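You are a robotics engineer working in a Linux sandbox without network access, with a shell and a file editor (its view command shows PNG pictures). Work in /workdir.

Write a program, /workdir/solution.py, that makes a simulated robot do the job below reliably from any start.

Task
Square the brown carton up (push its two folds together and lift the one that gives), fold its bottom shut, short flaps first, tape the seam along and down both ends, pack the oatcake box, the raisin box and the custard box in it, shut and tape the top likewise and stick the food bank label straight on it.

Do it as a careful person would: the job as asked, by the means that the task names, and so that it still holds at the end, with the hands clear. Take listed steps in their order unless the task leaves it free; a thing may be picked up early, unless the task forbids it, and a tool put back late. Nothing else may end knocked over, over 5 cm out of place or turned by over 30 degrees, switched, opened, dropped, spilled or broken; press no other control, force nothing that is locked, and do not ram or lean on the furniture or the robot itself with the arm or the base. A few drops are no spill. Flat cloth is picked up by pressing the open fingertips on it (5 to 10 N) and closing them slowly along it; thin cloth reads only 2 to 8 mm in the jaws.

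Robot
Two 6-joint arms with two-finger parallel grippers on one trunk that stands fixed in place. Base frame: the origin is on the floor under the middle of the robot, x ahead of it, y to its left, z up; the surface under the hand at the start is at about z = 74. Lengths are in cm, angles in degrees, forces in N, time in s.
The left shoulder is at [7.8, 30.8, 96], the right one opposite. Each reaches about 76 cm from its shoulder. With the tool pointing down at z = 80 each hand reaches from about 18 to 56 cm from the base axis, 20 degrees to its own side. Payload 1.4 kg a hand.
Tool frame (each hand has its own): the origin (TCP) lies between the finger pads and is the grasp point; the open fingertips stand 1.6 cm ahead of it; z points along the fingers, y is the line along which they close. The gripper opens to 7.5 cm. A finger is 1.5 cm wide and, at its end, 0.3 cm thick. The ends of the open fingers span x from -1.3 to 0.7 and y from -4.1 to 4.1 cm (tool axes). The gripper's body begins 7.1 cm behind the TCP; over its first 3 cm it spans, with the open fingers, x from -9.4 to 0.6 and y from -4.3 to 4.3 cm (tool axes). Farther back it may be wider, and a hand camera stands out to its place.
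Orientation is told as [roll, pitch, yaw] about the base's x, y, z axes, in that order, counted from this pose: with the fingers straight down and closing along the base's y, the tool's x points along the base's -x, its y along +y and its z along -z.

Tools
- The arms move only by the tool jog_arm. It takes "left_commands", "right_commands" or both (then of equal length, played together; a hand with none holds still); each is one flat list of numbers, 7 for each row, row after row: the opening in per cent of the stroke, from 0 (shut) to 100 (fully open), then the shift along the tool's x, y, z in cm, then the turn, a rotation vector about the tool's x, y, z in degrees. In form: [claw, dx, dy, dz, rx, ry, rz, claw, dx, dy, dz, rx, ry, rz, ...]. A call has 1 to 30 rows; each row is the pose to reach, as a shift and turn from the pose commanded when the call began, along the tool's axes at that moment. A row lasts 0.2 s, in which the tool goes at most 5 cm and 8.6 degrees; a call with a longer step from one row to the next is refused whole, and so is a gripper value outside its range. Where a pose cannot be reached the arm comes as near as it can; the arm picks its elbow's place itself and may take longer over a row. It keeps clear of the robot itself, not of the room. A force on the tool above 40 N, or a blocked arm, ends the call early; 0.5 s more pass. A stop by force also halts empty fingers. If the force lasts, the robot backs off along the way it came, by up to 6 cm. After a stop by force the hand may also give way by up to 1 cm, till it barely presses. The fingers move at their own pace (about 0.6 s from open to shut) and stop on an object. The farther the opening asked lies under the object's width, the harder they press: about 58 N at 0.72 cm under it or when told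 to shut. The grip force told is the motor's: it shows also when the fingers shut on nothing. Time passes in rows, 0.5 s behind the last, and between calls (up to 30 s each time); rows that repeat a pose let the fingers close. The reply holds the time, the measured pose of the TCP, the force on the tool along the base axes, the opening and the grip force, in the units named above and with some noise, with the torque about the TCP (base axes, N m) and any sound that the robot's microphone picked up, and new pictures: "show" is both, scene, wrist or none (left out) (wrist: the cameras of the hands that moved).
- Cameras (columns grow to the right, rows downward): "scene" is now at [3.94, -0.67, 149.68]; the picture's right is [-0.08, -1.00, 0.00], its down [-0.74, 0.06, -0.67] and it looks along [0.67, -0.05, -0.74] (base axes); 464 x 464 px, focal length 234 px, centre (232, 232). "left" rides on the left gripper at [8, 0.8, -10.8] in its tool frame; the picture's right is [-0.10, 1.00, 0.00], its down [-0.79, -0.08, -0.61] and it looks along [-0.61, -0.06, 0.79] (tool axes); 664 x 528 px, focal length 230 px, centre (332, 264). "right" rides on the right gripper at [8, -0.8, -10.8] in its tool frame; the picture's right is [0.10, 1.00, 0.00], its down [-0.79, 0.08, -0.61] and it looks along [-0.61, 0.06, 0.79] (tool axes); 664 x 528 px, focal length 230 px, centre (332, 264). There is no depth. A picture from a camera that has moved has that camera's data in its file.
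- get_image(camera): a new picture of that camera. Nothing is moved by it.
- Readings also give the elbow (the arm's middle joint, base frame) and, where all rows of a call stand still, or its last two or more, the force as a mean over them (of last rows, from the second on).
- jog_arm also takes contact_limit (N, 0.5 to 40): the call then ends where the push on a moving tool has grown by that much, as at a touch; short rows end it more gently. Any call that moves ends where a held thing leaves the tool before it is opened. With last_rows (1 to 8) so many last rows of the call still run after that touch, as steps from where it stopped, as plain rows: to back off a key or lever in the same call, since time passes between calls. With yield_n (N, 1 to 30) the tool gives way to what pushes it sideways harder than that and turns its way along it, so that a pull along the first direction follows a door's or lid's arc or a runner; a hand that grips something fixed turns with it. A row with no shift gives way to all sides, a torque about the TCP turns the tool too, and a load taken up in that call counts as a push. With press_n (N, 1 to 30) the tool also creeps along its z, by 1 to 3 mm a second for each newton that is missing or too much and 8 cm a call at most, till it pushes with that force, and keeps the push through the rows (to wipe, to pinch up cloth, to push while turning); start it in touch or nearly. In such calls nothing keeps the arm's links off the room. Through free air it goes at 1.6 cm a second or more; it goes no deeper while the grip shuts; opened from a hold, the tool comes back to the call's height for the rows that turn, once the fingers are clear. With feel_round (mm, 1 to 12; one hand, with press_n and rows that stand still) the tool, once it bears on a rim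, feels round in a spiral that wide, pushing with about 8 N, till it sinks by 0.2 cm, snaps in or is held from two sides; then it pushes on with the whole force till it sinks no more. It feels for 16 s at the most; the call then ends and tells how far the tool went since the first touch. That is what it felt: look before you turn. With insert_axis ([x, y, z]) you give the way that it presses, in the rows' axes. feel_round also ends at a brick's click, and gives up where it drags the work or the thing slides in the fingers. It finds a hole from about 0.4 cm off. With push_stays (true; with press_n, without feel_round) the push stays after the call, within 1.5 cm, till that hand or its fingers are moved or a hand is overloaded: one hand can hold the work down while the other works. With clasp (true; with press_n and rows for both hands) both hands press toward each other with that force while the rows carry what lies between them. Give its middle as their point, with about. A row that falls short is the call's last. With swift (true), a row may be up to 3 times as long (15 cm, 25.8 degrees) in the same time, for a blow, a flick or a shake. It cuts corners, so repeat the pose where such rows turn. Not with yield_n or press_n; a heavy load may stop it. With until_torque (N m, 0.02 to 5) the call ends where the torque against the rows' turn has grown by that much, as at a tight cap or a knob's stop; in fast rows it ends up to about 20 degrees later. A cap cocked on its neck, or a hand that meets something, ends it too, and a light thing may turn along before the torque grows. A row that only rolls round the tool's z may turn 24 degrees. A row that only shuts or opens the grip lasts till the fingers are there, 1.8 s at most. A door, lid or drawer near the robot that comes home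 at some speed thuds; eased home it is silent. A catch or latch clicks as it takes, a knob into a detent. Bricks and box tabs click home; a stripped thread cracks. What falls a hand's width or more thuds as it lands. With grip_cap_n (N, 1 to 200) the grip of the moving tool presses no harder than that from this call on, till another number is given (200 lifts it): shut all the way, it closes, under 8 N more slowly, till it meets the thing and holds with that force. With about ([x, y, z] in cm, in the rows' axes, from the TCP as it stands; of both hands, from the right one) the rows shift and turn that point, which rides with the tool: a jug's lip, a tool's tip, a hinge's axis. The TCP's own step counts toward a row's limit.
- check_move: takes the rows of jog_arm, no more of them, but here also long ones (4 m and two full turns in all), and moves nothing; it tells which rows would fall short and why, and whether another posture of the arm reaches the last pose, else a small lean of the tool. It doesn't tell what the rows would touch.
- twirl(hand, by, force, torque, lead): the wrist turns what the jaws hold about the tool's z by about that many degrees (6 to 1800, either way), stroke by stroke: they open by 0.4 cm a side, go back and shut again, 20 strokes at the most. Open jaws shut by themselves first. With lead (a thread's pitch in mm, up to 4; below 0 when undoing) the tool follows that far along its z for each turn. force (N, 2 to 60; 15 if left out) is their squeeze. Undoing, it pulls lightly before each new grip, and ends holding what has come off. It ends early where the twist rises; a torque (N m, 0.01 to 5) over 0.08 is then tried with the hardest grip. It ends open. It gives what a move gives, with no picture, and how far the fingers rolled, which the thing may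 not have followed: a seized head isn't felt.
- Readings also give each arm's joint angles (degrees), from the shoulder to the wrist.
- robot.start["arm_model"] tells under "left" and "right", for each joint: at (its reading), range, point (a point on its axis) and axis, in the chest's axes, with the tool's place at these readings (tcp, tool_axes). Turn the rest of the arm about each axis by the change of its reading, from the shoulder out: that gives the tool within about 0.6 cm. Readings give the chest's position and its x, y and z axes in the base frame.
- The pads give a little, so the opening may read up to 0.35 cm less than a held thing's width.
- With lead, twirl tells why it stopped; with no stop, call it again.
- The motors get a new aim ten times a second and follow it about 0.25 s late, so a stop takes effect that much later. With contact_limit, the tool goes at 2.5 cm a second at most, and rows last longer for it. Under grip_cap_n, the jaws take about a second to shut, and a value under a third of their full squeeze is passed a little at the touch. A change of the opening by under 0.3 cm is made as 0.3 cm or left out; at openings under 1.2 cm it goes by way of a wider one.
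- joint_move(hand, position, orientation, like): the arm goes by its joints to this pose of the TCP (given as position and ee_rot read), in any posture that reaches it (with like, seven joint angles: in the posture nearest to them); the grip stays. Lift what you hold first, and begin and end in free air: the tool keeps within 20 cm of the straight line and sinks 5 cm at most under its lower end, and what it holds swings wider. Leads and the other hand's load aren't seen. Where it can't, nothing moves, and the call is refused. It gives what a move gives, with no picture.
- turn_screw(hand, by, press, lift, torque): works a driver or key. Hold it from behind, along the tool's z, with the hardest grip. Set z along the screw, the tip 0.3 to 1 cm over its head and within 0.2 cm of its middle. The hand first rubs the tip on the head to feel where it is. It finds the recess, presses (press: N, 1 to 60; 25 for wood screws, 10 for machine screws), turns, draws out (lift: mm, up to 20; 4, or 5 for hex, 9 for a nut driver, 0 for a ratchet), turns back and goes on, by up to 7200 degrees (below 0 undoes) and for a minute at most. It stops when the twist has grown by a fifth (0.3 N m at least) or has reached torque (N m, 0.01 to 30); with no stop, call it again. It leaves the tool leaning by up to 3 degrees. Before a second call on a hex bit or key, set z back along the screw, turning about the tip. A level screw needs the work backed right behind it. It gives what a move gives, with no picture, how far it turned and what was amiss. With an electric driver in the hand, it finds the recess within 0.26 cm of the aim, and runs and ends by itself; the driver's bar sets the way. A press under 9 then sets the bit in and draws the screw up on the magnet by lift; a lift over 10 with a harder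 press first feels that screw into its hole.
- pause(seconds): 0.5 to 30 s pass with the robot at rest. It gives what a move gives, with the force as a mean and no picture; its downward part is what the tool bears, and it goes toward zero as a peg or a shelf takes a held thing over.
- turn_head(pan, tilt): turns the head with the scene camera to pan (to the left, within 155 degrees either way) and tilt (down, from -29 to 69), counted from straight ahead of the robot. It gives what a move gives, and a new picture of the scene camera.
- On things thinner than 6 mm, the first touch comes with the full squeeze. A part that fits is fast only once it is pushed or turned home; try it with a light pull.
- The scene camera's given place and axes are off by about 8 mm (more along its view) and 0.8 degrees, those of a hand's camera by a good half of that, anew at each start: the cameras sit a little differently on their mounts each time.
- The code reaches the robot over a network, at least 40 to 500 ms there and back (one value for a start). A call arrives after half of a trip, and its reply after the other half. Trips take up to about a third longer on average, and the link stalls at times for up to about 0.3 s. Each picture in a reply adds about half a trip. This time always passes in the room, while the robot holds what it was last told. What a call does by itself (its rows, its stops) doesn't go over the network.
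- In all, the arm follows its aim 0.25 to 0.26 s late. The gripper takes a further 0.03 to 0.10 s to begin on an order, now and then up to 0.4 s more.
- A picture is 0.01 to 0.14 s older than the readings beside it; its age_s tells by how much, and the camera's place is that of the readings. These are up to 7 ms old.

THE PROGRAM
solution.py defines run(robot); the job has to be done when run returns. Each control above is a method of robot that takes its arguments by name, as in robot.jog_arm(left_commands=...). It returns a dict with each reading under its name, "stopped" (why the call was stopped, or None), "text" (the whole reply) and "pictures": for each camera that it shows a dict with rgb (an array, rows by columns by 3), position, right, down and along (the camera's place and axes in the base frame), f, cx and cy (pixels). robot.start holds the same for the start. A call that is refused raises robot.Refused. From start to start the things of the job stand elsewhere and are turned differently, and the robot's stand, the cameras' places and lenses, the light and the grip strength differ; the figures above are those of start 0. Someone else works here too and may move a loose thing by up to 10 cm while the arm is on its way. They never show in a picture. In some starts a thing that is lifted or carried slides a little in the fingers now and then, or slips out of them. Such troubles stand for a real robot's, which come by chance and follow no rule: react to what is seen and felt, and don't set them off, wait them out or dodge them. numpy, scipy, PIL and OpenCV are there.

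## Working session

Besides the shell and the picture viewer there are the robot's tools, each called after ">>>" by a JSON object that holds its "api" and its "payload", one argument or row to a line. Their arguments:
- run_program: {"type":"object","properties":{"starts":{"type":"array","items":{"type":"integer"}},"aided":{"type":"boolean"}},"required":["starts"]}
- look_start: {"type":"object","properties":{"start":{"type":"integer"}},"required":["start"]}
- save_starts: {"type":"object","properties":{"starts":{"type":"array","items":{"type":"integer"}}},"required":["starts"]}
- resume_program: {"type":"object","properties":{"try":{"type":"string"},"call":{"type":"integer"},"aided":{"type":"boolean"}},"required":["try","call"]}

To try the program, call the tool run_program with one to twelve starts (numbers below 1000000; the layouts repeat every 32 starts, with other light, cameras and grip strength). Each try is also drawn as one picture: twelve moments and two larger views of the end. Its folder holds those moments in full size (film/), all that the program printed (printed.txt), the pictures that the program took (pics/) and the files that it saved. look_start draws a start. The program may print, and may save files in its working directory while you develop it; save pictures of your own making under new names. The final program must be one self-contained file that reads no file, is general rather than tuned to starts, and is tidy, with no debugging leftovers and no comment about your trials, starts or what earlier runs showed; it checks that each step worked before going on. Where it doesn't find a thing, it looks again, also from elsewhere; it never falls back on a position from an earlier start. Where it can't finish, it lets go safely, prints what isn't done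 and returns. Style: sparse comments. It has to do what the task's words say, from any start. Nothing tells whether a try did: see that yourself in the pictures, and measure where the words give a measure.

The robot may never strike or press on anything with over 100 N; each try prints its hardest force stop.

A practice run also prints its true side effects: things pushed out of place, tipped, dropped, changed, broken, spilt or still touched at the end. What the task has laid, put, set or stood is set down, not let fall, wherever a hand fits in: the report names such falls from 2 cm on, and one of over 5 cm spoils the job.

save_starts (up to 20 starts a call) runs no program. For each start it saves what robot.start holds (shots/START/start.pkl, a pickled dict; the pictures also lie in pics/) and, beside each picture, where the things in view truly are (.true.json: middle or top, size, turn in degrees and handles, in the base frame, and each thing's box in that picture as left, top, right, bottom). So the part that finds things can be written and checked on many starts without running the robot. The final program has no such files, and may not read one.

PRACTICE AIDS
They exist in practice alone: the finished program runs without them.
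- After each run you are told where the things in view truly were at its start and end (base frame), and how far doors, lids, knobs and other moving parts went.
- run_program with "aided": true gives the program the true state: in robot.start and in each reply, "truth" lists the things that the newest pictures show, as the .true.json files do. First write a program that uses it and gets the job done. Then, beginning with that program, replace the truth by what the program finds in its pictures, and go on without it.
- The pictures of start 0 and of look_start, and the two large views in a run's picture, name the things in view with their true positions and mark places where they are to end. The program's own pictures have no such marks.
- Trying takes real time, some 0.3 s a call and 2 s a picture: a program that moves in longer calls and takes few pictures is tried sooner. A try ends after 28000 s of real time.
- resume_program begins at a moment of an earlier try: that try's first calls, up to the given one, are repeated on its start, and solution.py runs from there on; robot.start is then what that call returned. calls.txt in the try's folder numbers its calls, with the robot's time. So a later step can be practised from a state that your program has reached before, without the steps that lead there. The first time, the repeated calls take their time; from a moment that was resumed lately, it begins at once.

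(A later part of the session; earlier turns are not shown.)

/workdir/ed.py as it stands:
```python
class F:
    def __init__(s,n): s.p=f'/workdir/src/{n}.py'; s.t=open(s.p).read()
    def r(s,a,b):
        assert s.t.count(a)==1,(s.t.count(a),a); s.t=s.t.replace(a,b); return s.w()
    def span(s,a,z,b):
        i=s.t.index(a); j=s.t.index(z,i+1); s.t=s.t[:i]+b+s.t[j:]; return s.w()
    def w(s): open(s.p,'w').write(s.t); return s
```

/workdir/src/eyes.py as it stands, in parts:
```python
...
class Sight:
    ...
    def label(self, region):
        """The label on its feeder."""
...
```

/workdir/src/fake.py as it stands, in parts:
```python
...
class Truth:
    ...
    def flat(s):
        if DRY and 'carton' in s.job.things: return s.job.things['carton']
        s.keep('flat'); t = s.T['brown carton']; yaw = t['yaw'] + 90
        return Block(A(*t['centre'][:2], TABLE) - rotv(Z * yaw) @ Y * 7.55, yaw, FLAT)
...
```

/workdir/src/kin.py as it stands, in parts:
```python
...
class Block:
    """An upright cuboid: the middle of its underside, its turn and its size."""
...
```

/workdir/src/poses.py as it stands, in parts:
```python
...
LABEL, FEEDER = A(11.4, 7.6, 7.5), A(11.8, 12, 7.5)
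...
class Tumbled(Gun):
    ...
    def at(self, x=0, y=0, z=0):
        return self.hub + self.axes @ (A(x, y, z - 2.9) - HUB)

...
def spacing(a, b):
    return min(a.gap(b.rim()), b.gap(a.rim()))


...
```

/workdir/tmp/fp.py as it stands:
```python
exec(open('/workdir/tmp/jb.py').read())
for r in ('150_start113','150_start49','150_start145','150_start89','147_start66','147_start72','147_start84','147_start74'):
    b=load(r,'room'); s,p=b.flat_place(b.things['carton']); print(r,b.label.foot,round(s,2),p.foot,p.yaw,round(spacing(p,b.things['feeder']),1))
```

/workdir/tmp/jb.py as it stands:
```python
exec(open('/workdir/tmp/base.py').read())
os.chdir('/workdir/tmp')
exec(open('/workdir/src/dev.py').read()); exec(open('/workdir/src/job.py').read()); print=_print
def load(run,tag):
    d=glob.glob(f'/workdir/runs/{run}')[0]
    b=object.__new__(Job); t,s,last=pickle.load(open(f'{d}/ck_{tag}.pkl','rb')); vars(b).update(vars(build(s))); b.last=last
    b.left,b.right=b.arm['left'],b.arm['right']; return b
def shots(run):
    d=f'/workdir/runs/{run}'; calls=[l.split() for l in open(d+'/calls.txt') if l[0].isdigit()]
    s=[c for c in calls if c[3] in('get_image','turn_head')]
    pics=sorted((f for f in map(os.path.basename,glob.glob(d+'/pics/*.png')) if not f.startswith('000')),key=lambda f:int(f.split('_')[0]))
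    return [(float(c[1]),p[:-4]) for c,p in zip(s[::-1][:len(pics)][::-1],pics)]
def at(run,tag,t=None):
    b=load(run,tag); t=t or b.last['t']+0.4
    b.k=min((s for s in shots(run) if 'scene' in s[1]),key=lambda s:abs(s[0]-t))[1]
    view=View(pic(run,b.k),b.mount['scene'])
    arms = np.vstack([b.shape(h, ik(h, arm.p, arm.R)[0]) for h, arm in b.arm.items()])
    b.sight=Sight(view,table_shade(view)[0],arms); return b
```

```bash
cd /workdir && sed -n '/^class Block/,$p' src/kin.py; grep -h "^\[survey" runs/150_start{49,113,145}/full.txt | grep -o "fee\[[^]]*\]" | uniq -c | head -40 | tr '\n' ' '; sed -n '/    def label/,/^    def [a-z]*[^l]/p' src/eyes.py | head -50
```

```text
class Block:
    """An upright cuboid: the middle of its underside, its turn and its size."""

    def __init__(self, foot, yaw, size):
        self.foot, self.yaw, self.size, self.W = A(*foot), yaw, A(*size), rotv(Z * yaw)

    def at(self, x=0, y=0, z=0):
        return self.foot + self.W @ A(x, y, z)

    def corners(self):
        return np.array([self.at(*(self.size * (x, y, z))) for z in (0, 1)
                         for x, y in ((0.5, 0.5), (0.5, -0.5), (-0.5, -0.5), (-0.5, 0.5))])

    def rim(self):
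        """Points round the lower edge, as spheres of no size."""
        c = self.corners()[:4] + Z
        points = np.vstack([np.linspace(a, b, int(norm(b - a) / 2) + 2) for a, b in zip(c, np.roll(c, 1, 0))])
        return np.column_stack([points, np.zeros(len(points))])

    def gap(self, s):
        d = np.abs((s[:, :3] - self.at(z=self.size[2] / 2)) @ self.W) - self.size / 2
        return (np.linalg.norm(np.maximum(d, 0), axis=1) + np.minimum(d.max(1), 0) - s[:, 3]).min()
      2 fee[55.1 -7.9]       2 fee[55.1 -8. ]       1 fee[55.1 -7.9]       2 fee[55.1 -8. ]       1 fee[58.7 -7.7]       2 fee[58.8 -7.8]       1 fee[58.7 -7.8]       1 fee[58.8 -7.8]       2 fee[58.7 -7.8]       7 fee[55.6 -7.7]       1 fee[59.6 -7.6]       2 fee[59.5 -7.6]       1 fee[59.5 -7.7]       1 fee[59.5 -7.6]       1 fee[59.6 -7.6]       1 fee[59.4 -7.6]       1 fee[59.5 -7.6]       1 fee[56.2 -7.8]       1 fee[56.2 -7.7]       4 fee[56.3 -7.8]       1 fee[60.3 -7.6]       2 fee[60.2 -7.6]       1 fee[60.2 -7.7]       4 fee[60.2 -7.6]     def label(self, region):
        """The label on its feeder."""
        seen = self.seen * (self.mask['card'] < 0.5)
        for pixels in self.patches('dark', region, 50, 0.8)[:3]:
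            x, y, _ = self.view.onto(pixels.mean(0), TABLE + 4)
            starts = [(x - 2, y, a) for a in range(-60, 61, 15)]
            mask = self.mask['dark'] * cv2.dilate(paint(seen.shape, [pixels]), KERNEL)
            (x, y, yaw), fit = match(self.view, mask, feeder_parts, starts, (1, 1, 8), seen, 1)
            white = self.area(feeder_parts(x, y, yaw)[1])
            if fit > 0.6 and cv2.mean(seen, white)[0] > 0.7 and cv2.mean(mask, white * seen)[0] < 0.4:
                return Block((x, y, TABLE), yaw, LABEL)
        return None

    def label_again(self, label, R):
    def label_end(self, guess, side):
        """The free end of the held label, against the card below it; the hand is on the given side."""
        xs, ys = np.arange(-6, 6, 0.15), np.arange(-4, 4, 0.15)
        paper = 1 - self.share('card', [[guess.at(x, side * y) for y in ys] for x in xs])
        k = np.argmax(paper.sum(0) * 0.15 > 4.5)
        run = paper[:, k + 2:k + 6].mean(1) if 0 < k < len(ys) - 9 else xs * 0
        if not 6 < run.sum() * 0.15 < 9.5:
            return None
        middle = xs @ run / run.sum() - 0.5
        rows = np.abs(xs - middle) < 3.1
        slope, y = np.polyfit(xs[rows] - middle, side * (ys[k + 8] - paper[rows, :k + 8].sum(1) * 0.15), 1)
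        return Block(guess.at(middle, y), guess.yaw + heading((1, slope)), LABEL)

    def stuck_label(self, carton, place):
```

```bash
cd /workdir && python3 - <<'E'
from ed import F
F('job').r("min(rooms['feeder'] + 1.8, 0.6))","min(spacing(Block(self.label.at(2), self.label.yaw, FEEDER), swept), 0.6))")
E
python3 tmp/fp.py; python3 mk.py until=upend tries=3
```

```text
150_start113 [58.2 -7.6 74. ] 0.58 [ 39.5 -16.   74. ] -5 -0.8
150_start49 [57.3 -7.8 74. ] 0.23 [ 39. -18.  74.] -5 -1.0
150_start145 [58.9 -7.7 74. ] 0.6 [ 41.5 -18.   74. ] 0 -1.0
150_start89 [61.6  0.2 74. ] 1.04 [40.5 -8.  74. ] -5 1.6
147_start66 [61.4 -0.  74. ] 1.15 [ 41. -16.  74.] 0 2.1
147_start72 [63.   8.8 74. ] 1.04 [40.5 -8.  74. ] -5 2.2
147_start84 [63.3  5.5 74. ] 1.16 [44. -6. 74.] 20 2.8
147_start74 [64.4  5.1 74. ] 1.25 [ 44. -14.  74.] 5 3.2
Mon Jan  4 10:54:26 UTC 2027
undefined: set()
```

```bash
cd /workdir && python3 - <<'E'
from ed import F
F('job').r("min(spacing(Block(self.label.at(2), self.label.yaw, FEEDER), swept), 0.6))","min(spacing(Block(self.label.at(2.6), self.label.yaw, FEEDER), swept), 0.9))")
F('job').r("(flat.foot[1] + 19.5) / 2)","(flat.foot[0] - 39) / 2, (flat.foot[1] + 20) / 2)")
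F('job').r("np.r_[37:42:0.5, 42:54]","np.r_[39:42:0.5, 42:54]")
E
python3 tmp/fp.py; python3 mk.py until=upend tries=3
```

```text
150_start113 [58.2 -7.6 74. ] 0.6 [ 41.5 -18.   74. ] 0 -1.0
150_start49 [57.3 -7.8 74. ] 0.36 [ 40.5 -18.   74. ] 0 -1.0
150_start145 [58.9 -7.7 74. ] 0.75 [ 40.5 -16.   74. ] -5 -1.0
150_start89 [61.6  0.2 74. ] 1.0 [42. -4. 74.] 0 1.1
147_start66 [61.4 -0.  74. ] 1.06 [ 42. -14.  74.] 5 1.7
147_start72 [63.   8.8 74. ] 1.0 [42. -4. 74.] 0 1.4
147_start84 [63.3  5.5 74. ] 1.16 [44. -6. 74.] 20 2.8
147_start74 [64.4  5.1 74. ] 1.25 [ 44. -14.  74.] 5 3.2
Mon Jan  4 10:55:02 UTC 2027
undefined: set()
```

>>> {"api": "run_program", "payload": {
  "starts": [49,113,177,57],
  "aided": true
}}

```text
start 49: the program ran to its end; ended at 254 s after 133 calls; force stops 0; side effects: none; picture: runs/153_start49/film.png
truly, at the start (base frame, cm): oatcake box middle [25.5, 7.2, 76.0], turned -102.0 degrees; brown carton inside top [28.1, -13.1, 81.8], turned -89.0 degrees; raisin box middle [37.7, 6.2, 75.8], turned -94.0 degrees; custard box middle [53.7, 10.7, 76.1], turned 171.0 degrees; food bank label middle [54.4, -7.9, 81.5], turned -88.0 degrees; brown carton back wall middle [32.8, -28.0, 75.1], turned to 178.0 degrees (shut 90.0, open 0.0); brown carton back top flap middle [41.7, -27.8, 75.1], turned to 0.0 degrees (shut 90.0, open 0.0); brown carton left wall middle [32.5, -9.5, 74.8], turned to 2.0 degrees (shut 90.0, open 0.0); brown carton front top flap middle [41.5, -12.8, 74.2], turned to 0.0 degrees (shut 90.0, open 0.0); brown carton back bottom flap middle [24.0, -28.1, 75.1], turned to 0.0 degrees (shut 90.0, open 0.0); brown carton left top flap middle [41.0, -9.3, 74.8], turned to 0.0 degrees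 (shut 90.0, open 0.0); brown carton front bottom flap middle [23.7, -13.1, 74.2], turned to 0.0 degrees (shut 90.0, open 0.0); brown carton left bottom flap middle [24.0, -9.6, 74.8], turned to 0.0 degrees (shut 90.0, open 0.0); label feeder middle [57.0, -7.8, 77.7], turned -88.0 degrees; red tape gun middle [42.3, -56.1, 76.9], turned 12.0 degrees
truly, at the end (base frame, cm): brown carton middle [28.8, 1.1, 86.6], turned -87.0 degrees; raisin box middle [43.1, 38.6, 75.8], turned -88.0 degrees; food bank label middle [58.4, -7.8, 81.5], turned -87.0 degrees; red tape gun middle [42.3, -56.1, 76.9], turned 12.0 degrees; brown carton left bottom flap middle [36.0, 11.5, 95.1], turned to -0.1 degrees (shut 90.0, open 0.0); brown carton left wall middle [36.0, 11.5, 86.6], turned to 81.4 degrees (shut 90.0, open 0.0)
truly, parts that move: brown carton back wall turns from 90 (shut) to 0 (open) degrees: 178 at the start, 46 to 178 on the way, 98.6 at the end; brown carton back top flap turns from 90 (shut) to 0 (open) degrees: 0 at the start, -0.1 to 0 on the way, -0.1 at the end; brown carton left wall turns from 90 (shut) to 0 (open) degrees: 2 at the start, 2 to 134 on the way, 81.4 at the end; brown carton front top flap turns from 90 (shut) to 0 (open) degrees: 0 at the start, 0 to 4.2 on the way, 1.7 at the end; brown carton back bottom flap turns from 90 (shut) to 0 (open) degrees: 0 at the start, -6.8 to 2 on the way, 1 at the end; brown carton left top flap turns from 90 (shut) to 0 (open) degrees: 0 at the start, 0 to 0.1 on the way, 0.1 at the end; brown carton front bottom flap turns from 90 (shut) to 0 (open) degrees: 0 at the start, -2.1 to 0.4 on the way, 0.4 at the end; brown carton left bottom flap turns from 90 (shut) to 0 (open) degrees: 0 at the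 start, -0.1 to 7.1 on the way, -0.1 at the end
END upend 250.2

start 113: the program ran to its end; ended at 253 s after 124 calls; force stops 0; side effects: none; picture: runs/153_start113/film.png
truly, at the start (base frame, cm): oatcake box middle [25.5, 7.2, 76.0], turned -102.0 degrees; brown carton inside top [28.1, -13.1, 81.8], turned -89.0 degrees; raisin box middle [37.7, 6.2, 75.8], turned -94.0 degrees; custard box middle [53.7, 10.7, 76.1], turned 171.0 degrees; food bank label middle [54.4, -7.9, 81.5], turned -88.0 degrees; brown carton back wall middle [32.8, -28.0, 75.1], turned to 178.0 degrees (shut 90.0, open 0.0); brown carton back top flap middle [41.7, -27.8, 75.1], turned to 0.0 degrees (shut 90.0, open 0.0); brown carton back bottom flap middle [24.0, -28.1, 75.1], turned to 0.0 degrees (shut 90.0, open 0.0); brown carton left wall middle [32.5, -9.5, 74.8], turned to 2.0 degrees (shut 90.0, open 0.0); brown carton front top flap middle [41.5, -12.8, 74.2], turned to 0.0 degrees (shut 90.0, open 0.0); brown carton front bottom flap middle [23.7, -13.1, 74.2], turned to 0.0 degrees (shut 90.0, open 0.0); brown carton left top flap middle [41.0, -9.3, 74.8], turned to 0.0 degrees (shut 90.0, open 0.0); brown carton left bottom flap middle [24.0, -9.6, 74.8], turned to 0.0 degrees (shut 90.0, open 0.0); label feeder middle [57.0, -7.8, 77.7], turned -88.0 degrees; red tape gun middle [42.3, -56.1, 76.9], turned 12.0 degrees
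truly, at the end (base frame, cm): brown carton middle [29.7, 0.0, 86.6], turned -88.0 degrees; raisin box middle [43.1, 38.9, 75.8], turned -88.0 degrees; food bank label middle [58.0, -7.8, 81.5], turned -88.0 degrees; red tape gun middle [42.3, -56.1, 76.9], turned 12.0 degrees; brown carton left bottom flap middle [37.1, 11.1, 95.1], turned to -0.2 degrees (shut 90.0, open 0.0); brown carton left wall middle [37.1, 11.1, 86.6], turned to 87.0 degrees (shut 90.0, open 0.0)
truly, parts that move: brown carton back wall turns from 90 (shut) to 0 (open) degrees: 178 at the start, 45 to 178 on the way, 93 at the end; brown carton back top flap turns from 90 (shut) to 0 (open) degrees: 0 at the start, 0 to 0 on the way, 0 at the end; brown carton back bottom flap turns from 90 (shut) to 0 (open) degrees: 0 at the start, -5.6 to 1.5 on the way, 1.5 at the end; brown carton left wall turns from 90 (shut) to 0 (open) degrees: 2 at the start, 2 to 135 on the way, 87 at the end; brown carton front top flap turns from 90 (shut) to 0 (open) degrees: 0 at the start, 0 to 4.3 on the way, 1.7 at the end; brown carton front bottom flap turns from 90 (shut) to 0 (open) degrees: 0 at the start, -2 to 0.7 on the way, 0.4 at the end; brown carton left top flap turns from 90 (shut) to 0 (open) degrees: 0 at the start, 0 to 2.9 on the way, -0 at the end; brown carton left bottom flap turns from 90 (shut) to 0 (open) degrees: 0 at the start, -0.2 to 6.6 on the way, -0.2 at the end
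END upend 249.0

start 177: the program ran to its end; ended at 264 s after 133 calls; force stops 0; side effects: none; picture: runs/153_start177/film.png
truly, at the start (base frame, cm): oatcake box middle [25.5, 7.2, 76.0], turned -102.0 degrees; brown carton inside top [28.1, -13.1, 81.8], turned -89.0 degrees; raisin box middle [37.7, 6.2, 75.8], turned -94.0 degrees; custard box middle [53.7, 10.7, 76.1], turned 171.0 degrees; food bank label middle [54.4, -7.9, 81.5], turned -88.0 degrees; brown carton back wall middle [32.8, -28.0, 75.1], turned to 178.0 degrees (shut 90.0, open 0.0); brown carton back top flap middle [41.7, -27.8, 75.1], turned to 0.0 degrees (shut 90.0, open 0.0); brown carton left wall middle [32.5, -9.5, 74.8], turned to 2.0 degrees (shut 90.0, open 0.0); brown carton front top flap middle [41.5, -12.8, 74.2], turned to 0.0 degrees (shut 90.0, open 0.0); brown carton back bottom flap middle [24.0, -28.1, 75.1], turned to 0.0 degrees (shut 90.0, open 0.0); brown carton left top flap middle [41.0, -9.3, 74.8], turned to 0.0 degrees (shut 90.0, open 0.0); brown carton front bottom flap middle [23.7, -13.1, 74.2], turned to 0.0 degrees (shut 90.0, open 0.0); brown carton left bottom flap middle [24.0, -9.6, 74.8], turned to 0.0 degrees (shut 90.0, open 0.0); label feeder middle [57.0, -7.8, 77.7], turned -88.0 degrees; red tape gun middle [42.3, -56.1, 76.9], turned 12.0 degrees
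truly, at the end (base frame, cm): brown carton middle [29.4, 0.1, 86.6], turned -88.0 degrees; raisin box middle [43.2, 38.2, 75.8], turned -87.0 degrees; food bank label middle [57.9, -7.8, 81.5], turned -88.0 degrees; red tape gun middle [42.3, -56.1, 76.9], turned 12.0 degrees; brown carton left bottom flap middle [36.8, 11.0, 95.1], turned to 0.5 degrees (shut 90.0, open 0.0); brown carton left wall middle [36.8, 11.0, 86.6], turned to 86.3 degrees (shut 90.0, open 0.0)
truly, parts that move: brown carton back wall turns from 90 (shut) to 0 (open) degrees: 178 at the start, 45 to 178 on the way, 93.7 at the end; brown carton back top flap turns from 90 (shut) to 0 (open) degrees: 0 at the start, 0 to 0 on the way, 0 at the end; brown carton left wall turns from 90 (shut) to 0 (open) degrees: 2 at the start, 2 to 135 on the way, 86.3 at the end; brown carton front top flap turns from 90 (shut) to 0 (open) degrees: 0 at the start, -2.4 to 4 on the way, 1.8 at the end; brown carton back bottom flap turns from 90 (shut) to 0 (open) degrees: 0 at the start, -6.2 to 1.5 on the way, 1.5 at the end; brown carton left top flap turns from 90 (shut) to 0 (open) degrees: 0 at the start, 0 to 7.4 on the way, 0.7 at the end; brown carton front bottom flap turns from 90 (shut) to 0 (open) degrees: 0 at the start, -1.6 to 0.3 on the way, 0.3 at the end; brown carton left bottom flap turns from 90 (shut) to 0 (open) degrees: 0 at the start, 0 to 6.2 on the way, 0.5 at the end
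END upend 260.2

start 57: the program ran to its end; ended at 241 s after 118 calls; force stops 0; side effects: none; picture: runs/153_start57/film.png
truly, at the start (base frame, cm): brown carton middle [34.1, -6.2, 74.2], turned -88.0 degrees; oatcake box middle [24.9, 30.9, 76.0], turned -91.0 degrees; brown carton inside top [29.7, -6.4, 81.8], turned -88.0 degrees; raisin box middle [32.0, 16.7, 75.8], turned 126.0 degrees; custard box middle [48.7, 24.4, 76.1], turned -117.0 degrees; food bank label middle [57.3, 0.2, 81.5], turned -92.0 degrees; brown carton left wall middle [34.0, -2.7, 74.8], turned to 2.0 degrees (shut 90.0, open 0.0); brown carton front bottom flap middle [25.3, -6.5, 74.2], turned to 0.0 degrees (shut 90.0, open 0.0); brown carton back wall middle [34.6, -21.2, 75.1], turned to 178.0 degrees (shut 90.0, open 0.0); brown carton left bottom flap middle [25.5, -3.0, 74.8], turned to 0.0 degrees (shut 90.0, open 0.0); brown carton back bottom flap middle [25.7, -21.5, 75.1], turned to 0.0 degrees (shut 90.0, open 0.0); brown carton front top flap middle [43.0, -6.0, 74.2], turned to 0.0 degrees (shut 90.0, open 0.0); brown carton left top flap middle [42.5, -2.5, 74.8], turned to 0.0 degrees (shut 90.0, open 0.0); brown carton back top flap middle [43.5, -20.9, 75.1], turned to 0.0 degrees (shut 90.0, open 0.0); label feeder middle [59.9, 0.1, 77.7], turned -92.0 degrees; red tape gun middle [41.3, -41.1, 76.9], turned 25.0 degrees
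truly, at the end (base frame, cm): brown carton middle [30.9, 1.6, 86.6], turned -91.0 degrees; raisin box middle [46.0, 55.0, 75.8], turned 178.0 degrees; food bank label middle [61.0, 0.1, 81.5], turned -92.0 degrees; red tape gun middle [41.3, -41.1, 76.9], turned 25.0 degrees; brown carton left bottom flap middle [38.7, 12.5, 95.1], turned to 0.4 degrees (shut 90.0, open 0.0); brown carton left wall middle [38.7, 12.5, 86.6], turned to 89.1 degrees (shut 90.0, open 0.0)
truly, parts that move: brown carton left wall turns from 90 (shut) to 0 (open) degrees: 2 at the start, 2 to 135 on the way, 89.1 at the end; brown carton front bottom flap turns from 90 (shut) to 0 (open) degrees: 0 at the start, -3 to 0.5 on the way, 0.5 at the end; brown carton back wall turns from 90 (shut) to 0 (open) degrees: 178 at the start, 45 to 178 on the way, 90.9 at the end; brown carton left bottom flap turns from 90 (shut) to 0 (open) degrees: 0 at the start, 0 to 0.4 on the way, 0.4 at the end; brown carton back bottom flap turns from 90 (shut) to 0 (open) degrees: 0 at the start, -8.4 to 1.4 on the way, 1.4 at the end; brown carton front top flap turns from 90 (shut) to 0 (open) degrees: 0 at the start, 0 to 4.6 on the way, 1.4 at the end; brown carton left top flap turns from 90 (shut) to 0 (open) degrees: 0 at the start, 0 to 0.8 on the way, 0.6 at the end; brown carton back top flap turns from 90 (shut) to 0 (open) degrees: 0 at the start, 0 to 0 on the way, 0 at the end
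END upend 236.6
```

```bash
cd /workdir && sed -n '/    def stand_up/,/    def confirm_gun/p' src/job.py
```

```text
    def stand_up(self, hinge, form):
        upright = LIMP_FORM if self.limp else standing(hinge, 0, 0, 0)
        for _ in range(5):
            carton = self.find_carton(form, upright) if self.hinge == hinge else self.find_carton(form)
            right = upright if self.hinge == hinge and self.sight.open_above(carton) else form
            if self.form is not right:
                carton = self.find_carton(right)
            if right is upright:
                return
            propped = carton.fit < 0.94 and spacing(carton, self.things['feeder']) < 1
            if propped or abs(carton.yaw) > 20 or self.slack('right', [upend_aim(carton, 0, up=0, grip=100)], 'carton') < -0.5:
                self.swing(A(max(43, self.edge + carton.size[0] / 2 + 1.4), -4, TABLE), -carton.yaw, True)
            else:
                self.hinge = hinge
                self.tip_up(carton, self.spot)
                self.expect(self.spot, upright)
        raise Trouble('the carton did not stand up')

    # ------------------------------------------------------------ moving the carton

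    def clasp(self, aim, force):
        """Brings both fingertips onto opposite walls; returns how far out of their aims they bear."""
        self.travel(*(aim(h, 3.5, 0).but(Z * 2.5) for h in HANDS))
        self.confirm_carton()
        self.both(lambda h: aim(h, 1.5, 0), step=2)
        self.steady(*HANDS)
        self.both(lambda h: [aim(h, 0, 0), aim(h, -0.3, min(force, 4))], step=0.7)
        out = np.mean([(self.arm[h].point() - aim(h, 0, 0).p) @ (aim(h, 1, 0).p - aim(h, 0, 0).p) for h in HANDS])
        note(self, 'clasp', round(out, 2))
        if abs(out) > 1.2:
            raise Trouble('the fingers did not meet the walls')
        return out

    def swing(self, goal, turn, lying=False):
        """Holds two opposite walls between shut fingertips, slides the carton and turns it as far as the arms allow."""
        def aim(h, out, f, t=0, up=0):
            centre = carton.foot + (goal - carton.foot) * t + Z * ((LYING[2] if lying else self.hinge) - 2.8 + up)
            return clasp_aim(centre, way + by * t, reach, h, 40 if lying or carton.size[2] < self.hinge + 6 else 48, out, f, lead * (t > 0))

        carton = self.things['carton']
        pairs = [(90 + wrap(carton.yaw + offset, 180), reach) for offset, reach in ((0, LONG), (90, WIDE))[:2 - lying]]
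        strokes = [(np.clip(way + turn, 45, 135) - way, way, reach) for way, reach in pairs if abs(way - 90) < 53 or lying]
        by, way, reach = min(strokes, key=lambda s: abs(turn - s[0]))
        lead, force = np.clip(by / 5, -1, 1) * (0.3 + 0.55 * len(self.packed)), 2.5 if self.limp else 5 + 0.7 * len(self.packed)
        out = self.clasp(aim, force)
        self.both(lambda h: [aim(h, out, force, t) for t in np.linspace(0, 1, 9)], step=1, hold=1)
        note(self, 'swung')
        self.both(lambda h: [aim(h, out, 0, 1), aim(h, 2, 0, 1), aim(h, 2.5, 0, 1, 3)], step=1)
        self.expect(Block(goal, carton.yaw + by, carton.size))

    def shove(self, by):
        """Pushes the carton away, or draws it nearer, by the two ends of a long wall."""
        carton, way = self.things['carton'], np.sign(by)
        goal = Block(carton.foot + X * by, 0, carton.size)
        self.travel(*(shove_aim(carton, h, way, 3).but((0, 2 * SIDE[h], 2)) for h in HANDS))
        self.confirm_carton()
        self.both(lambda h: shove_aim(carton, h, way, 1.5), step=2)
        self.steady(*HANDS)
        push = X * way * 0.5 * len(self.packed)
        self.both(lambda h: [shove_aim(place, h, way).but(f=push) for place in (carton, goal)], step=0.7, hold=1)
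        self.both(lambda h: [shove_aim(goal, h, way, 1.5), shove_aim(goal, h, way, 2).but((0, 4 * SIDE[h], 3))], step=1.5)
        self.expect(goal)

    def position(self, place=None, taped_end=False):
        """Brings the standing carton square onto its place; if asked, with its taped end to the left."""
        for _ in range(9):
            carton, goal = self.find_carton(), (place or self.spot).foot
            turn, off = -carton.yaw, carton.foot - goal
            if taped_end and self.sight.taped(carton, self.hinge + 0.3, -1) > self.sight.taped(carton, self.hinge + 0.3, 1) + 0.3:
                turn = (turn + 200) % 360 - 20 if abs(turn) < 20 else wrap(turn + 180)
            cramped = off[0] > 3 and min(self.slack(h, [shove_aim(carton, h, -1, 3)], 'carton') for h in HANDS) < 0
            if abs(turn) > 8 or abs(off[1]) > 3 or cramped:
                self.swing(goal, turn)
            elif not max(-1.6, self.edge + 8 - goal[0]) < off[0] < np.clip(42 - goal[0], 1.6, 3):
                self.shove(-off[0])
            else:
                return carton
        raise Trouble('the carton does not come into place')

    def topple(self):
        """Lets the shut carton down on its far side, pivoting between two fingertips."""
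        def aim(h, out, f, angle=0):
            return topple_aim(carton, edge, h, angle, out, f)

        carton = self.find_carton(standing(UPTURNED))
        if self.sight.taped(carton, UPTURNED + 0.3, 1) < 0.3:
            return
        carton, edge = self.position(), self.spot.at(-6)
        out = self.clasp(aim, 7.5)
        self.both(lambda h: [aim(h, out, 7.5, a) for a in range(0, 91, 10)], step=1, hold=2)
        note(self, 'toppled')
        self.both(lambda h: [aim(h, out, 0, 90), aim(h, 2, 0, 90), aim(h, 3.5, 0, 90).but(Z * 3)], step=1)
        self.expect(Block(edge + X * LYING[0] / 2, 0, LYING), LYING_FORM)
        carton = self.find_carton(LYING_FORM)
        if self.sight.taped(carton, LYING[2], 1) > 0.3:
            raise Trouble('the carton did not tip over')

    # ------------------------------------------------------------ flaps

    def touch_flaps(self, aims, confirm=True):
        """Brings fingertips onto flaps; aims gives their poses by how far off the card they are."""
        self.travel(**aims(3))
        if confirm:
            self.confirm_carton()
        self.go(**aims(1.5))
        self.steady(*aims(0))
        self.go(**aims(0), step=1)

    def crease(self, carton, long, hands, angles, brace=None):
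        """Folds flaps, matching the fingers' push to how far they lag; a hand that braces the carton feels it slide."""
        others = {h: arm.aim.but(p=arm.point()) for h, arm in self.arm.items() if h not in hands and arm.aim.f.any()}
        push, resist, slide, down, across = 5.5 if long else 4, 0, 0, dict.fromkeys(hands, 0), carton.W @ X
        near = long and 'left' in hands
        for angle in angles:
            for _ in range(5 if angle < 70 else 3):
                aims = {h: flap_aim(carton, self.hinge, h, long, angle, 0, push, down[h]) for h in hands}
                sideways = sum(aim.f for aim in aims.values()) * (0.6, 0.6, 0) + across * resist
                self.go(**{h: aim.but(across * np.clip(slide, -1, 1)) for h, aim in aims.items()},
                        **{h: aim.but(f=aim.f - sideways) for h, aim in others.items()}, step=1)
                slide = (self.arm[brace].point() - others[brace].p) @ across if brace else 0
                off = {h: self.arm[h].point(aim.at) - aim.p - across * slide for h, aim in aims.items()}
                lag = np.mean([flap_axes(carton, h, long, angle)[0] @ off[h] for h in hands])
                note(self, 'crease' if long else 'crs', angle, round(lag, 2), round(push, 1), round(resist, 1), A(*down.values()), 'brown carton')
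                for h in hands:
                    down[h] = np.clip(down[h] + 1.5 * (off[h][2] - lag * sin(angle)), -(4.5 if near else 2) * max(cos(angle), 0), 3)
                if not long and angle < 80:
                    lag = max(flap_axes(carton, h, long, angle - 15)[0] @ off[h] for h in hands) - 0.2
                push = np.clip(push + 1.8 * lag, 5.5 if near and angle < 70 else 2, 12 if long else 7)
                resist = np.clip(resist + 2 * slide, -5, 5)
                if lag < 0.45:
                    break
            if not -5 < lag < 2 or min(flap_axes(carton, h, long, angle)[1] @ off[h] for h in hands) < -3:
                raise Trouble('a flap does not follow the finger')

    def feel_flap(self, carton, start):
        """The carton's place as the left hand feels it: a light push bends the unfolded near flap by a known little."""
        if start:
            return carton
        aim = flap_aim(carton, self.hinge, 'left', True, 12, 0, 5.5)
        self.go(aim, step=1)
        ahead = (aim.p - self.left.point()) @ flap_axes(carton, 'left', True, 12)[0]
        note(self, 'felt', ahead)
        return Block(carton.at(np.clip(1.5 * ahead, -0.3, 1.5)), carton.yaw, carton.size)

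    def leave_flaps(self, carton, long, angles):
        self.go(**{h: [flap_aim(carton, self.hinge, h, long, a, 1.5) for a in np.linspace(angle - 12, 45, 5)] for h, angle in angles.items()}, step=1.5)

    def fold_short(self):
        """Bends the short flaps well past level, so that they stay down; boxes inside stop the right one."""
        def within_reach(hand):
            return self.slack(hand, [flap_aim(carton, self.hinge, hand, False, *at) for at in ((0, 3), (90, 0), (159, 0))], 'carton') > 0.5

        carton, before, open_form = self.find_carton(), self.form, standing(self.hinge, 0, 0, 0)
        if not (self.limp and abs(carton.yaw) < 18 and all(map(within_reach, HANDS))):
            carton = self.position()
        deep = ['left'] if self.packed else HANDS
        self.touch_flaps(lambda out: {h: flap_aim(carton, self.hinge, h, False, 0, out) for h in HANDS})
        self.crease(carton, False, HANDS, (14, 24, 34, 46, 60, 75, 92))
        self.crease(carton, False, deep, (110, 130, 147, 159))
        self.wait(4)
        self.leave_flaps(carton, False, {h: 159 if h in deep else 92 for h in HANDS})
        self.both(lambda h: flap_aim(carton, self.hinge, h, False, 40, 4), step=2)
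        note(self, 'short')
        carton = self.find_carton(standing(self.hinge, 90, 0, 0), open_form)
        if self.form is open_form:
            self.expect(carton, before)
            raise Trouble('a short flap still stands')
        self.limp = False

    def long_flaps(self):
        """Finds the carton, and by how much its near and its far flap are folded."""
        forms = {standing(self.hinge, 90, near, far): far for near, far in product((0, 25, 53), repeat=2)}
        carton = self.find_carton(*forms)
        note(self, 'flaps', self.sight.near_flap(carton, self.hinge), forms[self.form], self.sight.far_flap(carton, self.hinge))
        return self.sight.near_flap(carton, self.hinge), min(forms[self.form], self.sight.far_flap(carton, self.hinge))

    def fold_far(self, carton, start):
        """The right hand folds the empty carton's far flap while the left one braces the near wall."""
        def flap(*more):
            return flap_aim(carton, self.hinge, 'right', True, *more)

        def wall(*more):
            return flap_aim(carton, self.hinge, 'left', True, 0, *more).but(carton.W @ A(0, -5, -7.3))

        self.touch_flaps(lambda out: {'left': wall(out), 'right': flap(start, out)})
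        self.go(wall(0, 1))
        self.crease(carton, True, ['right'], [a for a in LONG_STEPS if a > start], 'left')
        self.go(wall(0), flap(90, 0, 9))
        self.wait(4)
        self.leave_flaps(carton, True, {'right': 90})
        self.go(wall(3), self.right.aim.but((-1, -6, 3)), step=2)

    def fold_near(self, carton, start):
        """The left hand folds the near flap while the right one holds the carton down by the far one."""
        def press(z, f=0):
            return Aim(carton.at(2.8 + min(z, 3) ** 2 / 9, -4, self.hinge + z), carton.W @ lean(90, 32), f=-Z * f, grip=0)

        self.touch_flaps(lambda out: {'left': flap_aim(carton, self.hinge, 'left', True, start, out + 0.7), 'right': press(4 + out)})
        self.go(right=[press(2, 3), press(0.4, 8), press(0.4, 15)], step=1)
        felt = self.feel_flap(carton, start)
        self.crease(felt, True, ['left'], [a for a in LONG_STEPS if a > start], 'right')
        self.go(flap_aim(felt, self.hinge, 'left', True, 90, 0, 9), press(0.4, 9))
        self.wait(4)
        self.leave_flaps(felt, True, {'left': 90})
        self.go(self.left.aim.but((0, 3, 3)), [press(0.4), press(7), press(7).but(-Y * 5)], step=1.5)

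    def fold_near_packed(self, carton, start):
        """The right hand keeps its short flap down till the near flap is over it."""
        def short(*more):
            return flap_aim(carton, self.hinge, 'right', False, *more).but(carton.W @ X * 2.6, R=carton.W @ lean(90, 32), at=TIP, grip=0)

        self.touch_flaps(lambda out: {'left': flap_aim(carton, self.hinge, 'left', True, start, out), 'right': short(45, out)})
        self.go(right=[short(70, 0, 2), short(95, 0, 5), short(95, 0, 11)], step=1)
        note(self, 'anchor')
        if self.right.point()[2] < self.right.aim.p[2] - 1.3:
            self.go(right=short(125, 0, 0, 11), step=1)
        felt = self.feel_flap(carton, start)
        self.crease(felt, True, ['left'], [a for a in LONG_STEPS[:8] if a > start])
        self.go(right=[short(85), short(50, 3), short(30, 5)], step=1.5)
        self.crease(felt, True, ['left'], LONG_STEPS[8:])
        self.go(flap_aim(felt, self.hinge, 'left', True, 90, 0, 10))
        self.wait(4)
        self.leave_flaps(felt, True, {'left': 90})
        self.go(self.left.aim.but((0, 3, 4)))

    def fold_far_packed(self, carton, start):
        """The left hand steadies the carton on the near flap while the right one folds the far flap."""
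        def far(*more):
            return flap_aim(carton, self.hinge, 'right', True, *more)

        def near(*more):
            return flap_aim(aside, self.hinge, 'left', True, *more)

        aside = Block(carton.at(0.4, 5), carton.yaw, carton.size)
        self.touch_flaps(lambda out: {'left': near(45, out), 'right': far(start, out)})
        self.go([near(56), near(74, 0, 3), near(90, 0, 11)], step=1.2)
        self.crease(carton, True, ['right'], [a for a in LONG_STEPS if a > start])
        self.go(near(90, 0, 9), far(90, 0, 9))
        self.wait(4)
        self.leave_flaps(carton, True, {'right': 90})
        self.leave_flaps(aside, True, {'left': 90})
        self.go(self.left.aim.but((0, 3, 4)), self.right.aim.but((-1, -6, 3)))

    def fold_long(self):
        """Folds the long flaps one by one, till both stay more than half shut."""
        for _ in range(6):
            near, far = self.long_flaps()
            if self.packed:
                folds = (self.fold_near_packed, near), (self.fold_far_packed, far)
            else:
                folds = (self.fold_far, far), (self.fold_near, near)
            fold, angle = next((way for way in folds if way[1] < 41), (None, 0))
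            if not fold:
                return
            fold(self.position(), max(angle - 12, 0))
            note(self, 'short')
        raise Trouble('a long flap still stands')

    def hold(self, carton):
        """Presses both long flaps shut under the left hand's open jaws."""
        above = carton.size[2] - self.hinge
        self.travel(hold_aim(carton, self.hinge, above + 3))
        self.confirm_carton()
        self.steady('left')
        self.go([hold_aim(carton, self.hinge, min(z, above), f) for z, f in ((4, 0), (2, 3), (0.4, 8), (0.4, 15))], step=1)
        note(self, 'held')
        if abs(self.left.point()[2] - self.left.aim.p[2]) > 1.3:
            raise Trouble('the flaps do not lie flat')
        self.things['carton'] = Block(carton.foot, carton.yaw, (*carton.size[:2], self.hinge + 0.3))

    # ------------------------------------------------------------ tape

    def confirm_gun(self, gun):
```

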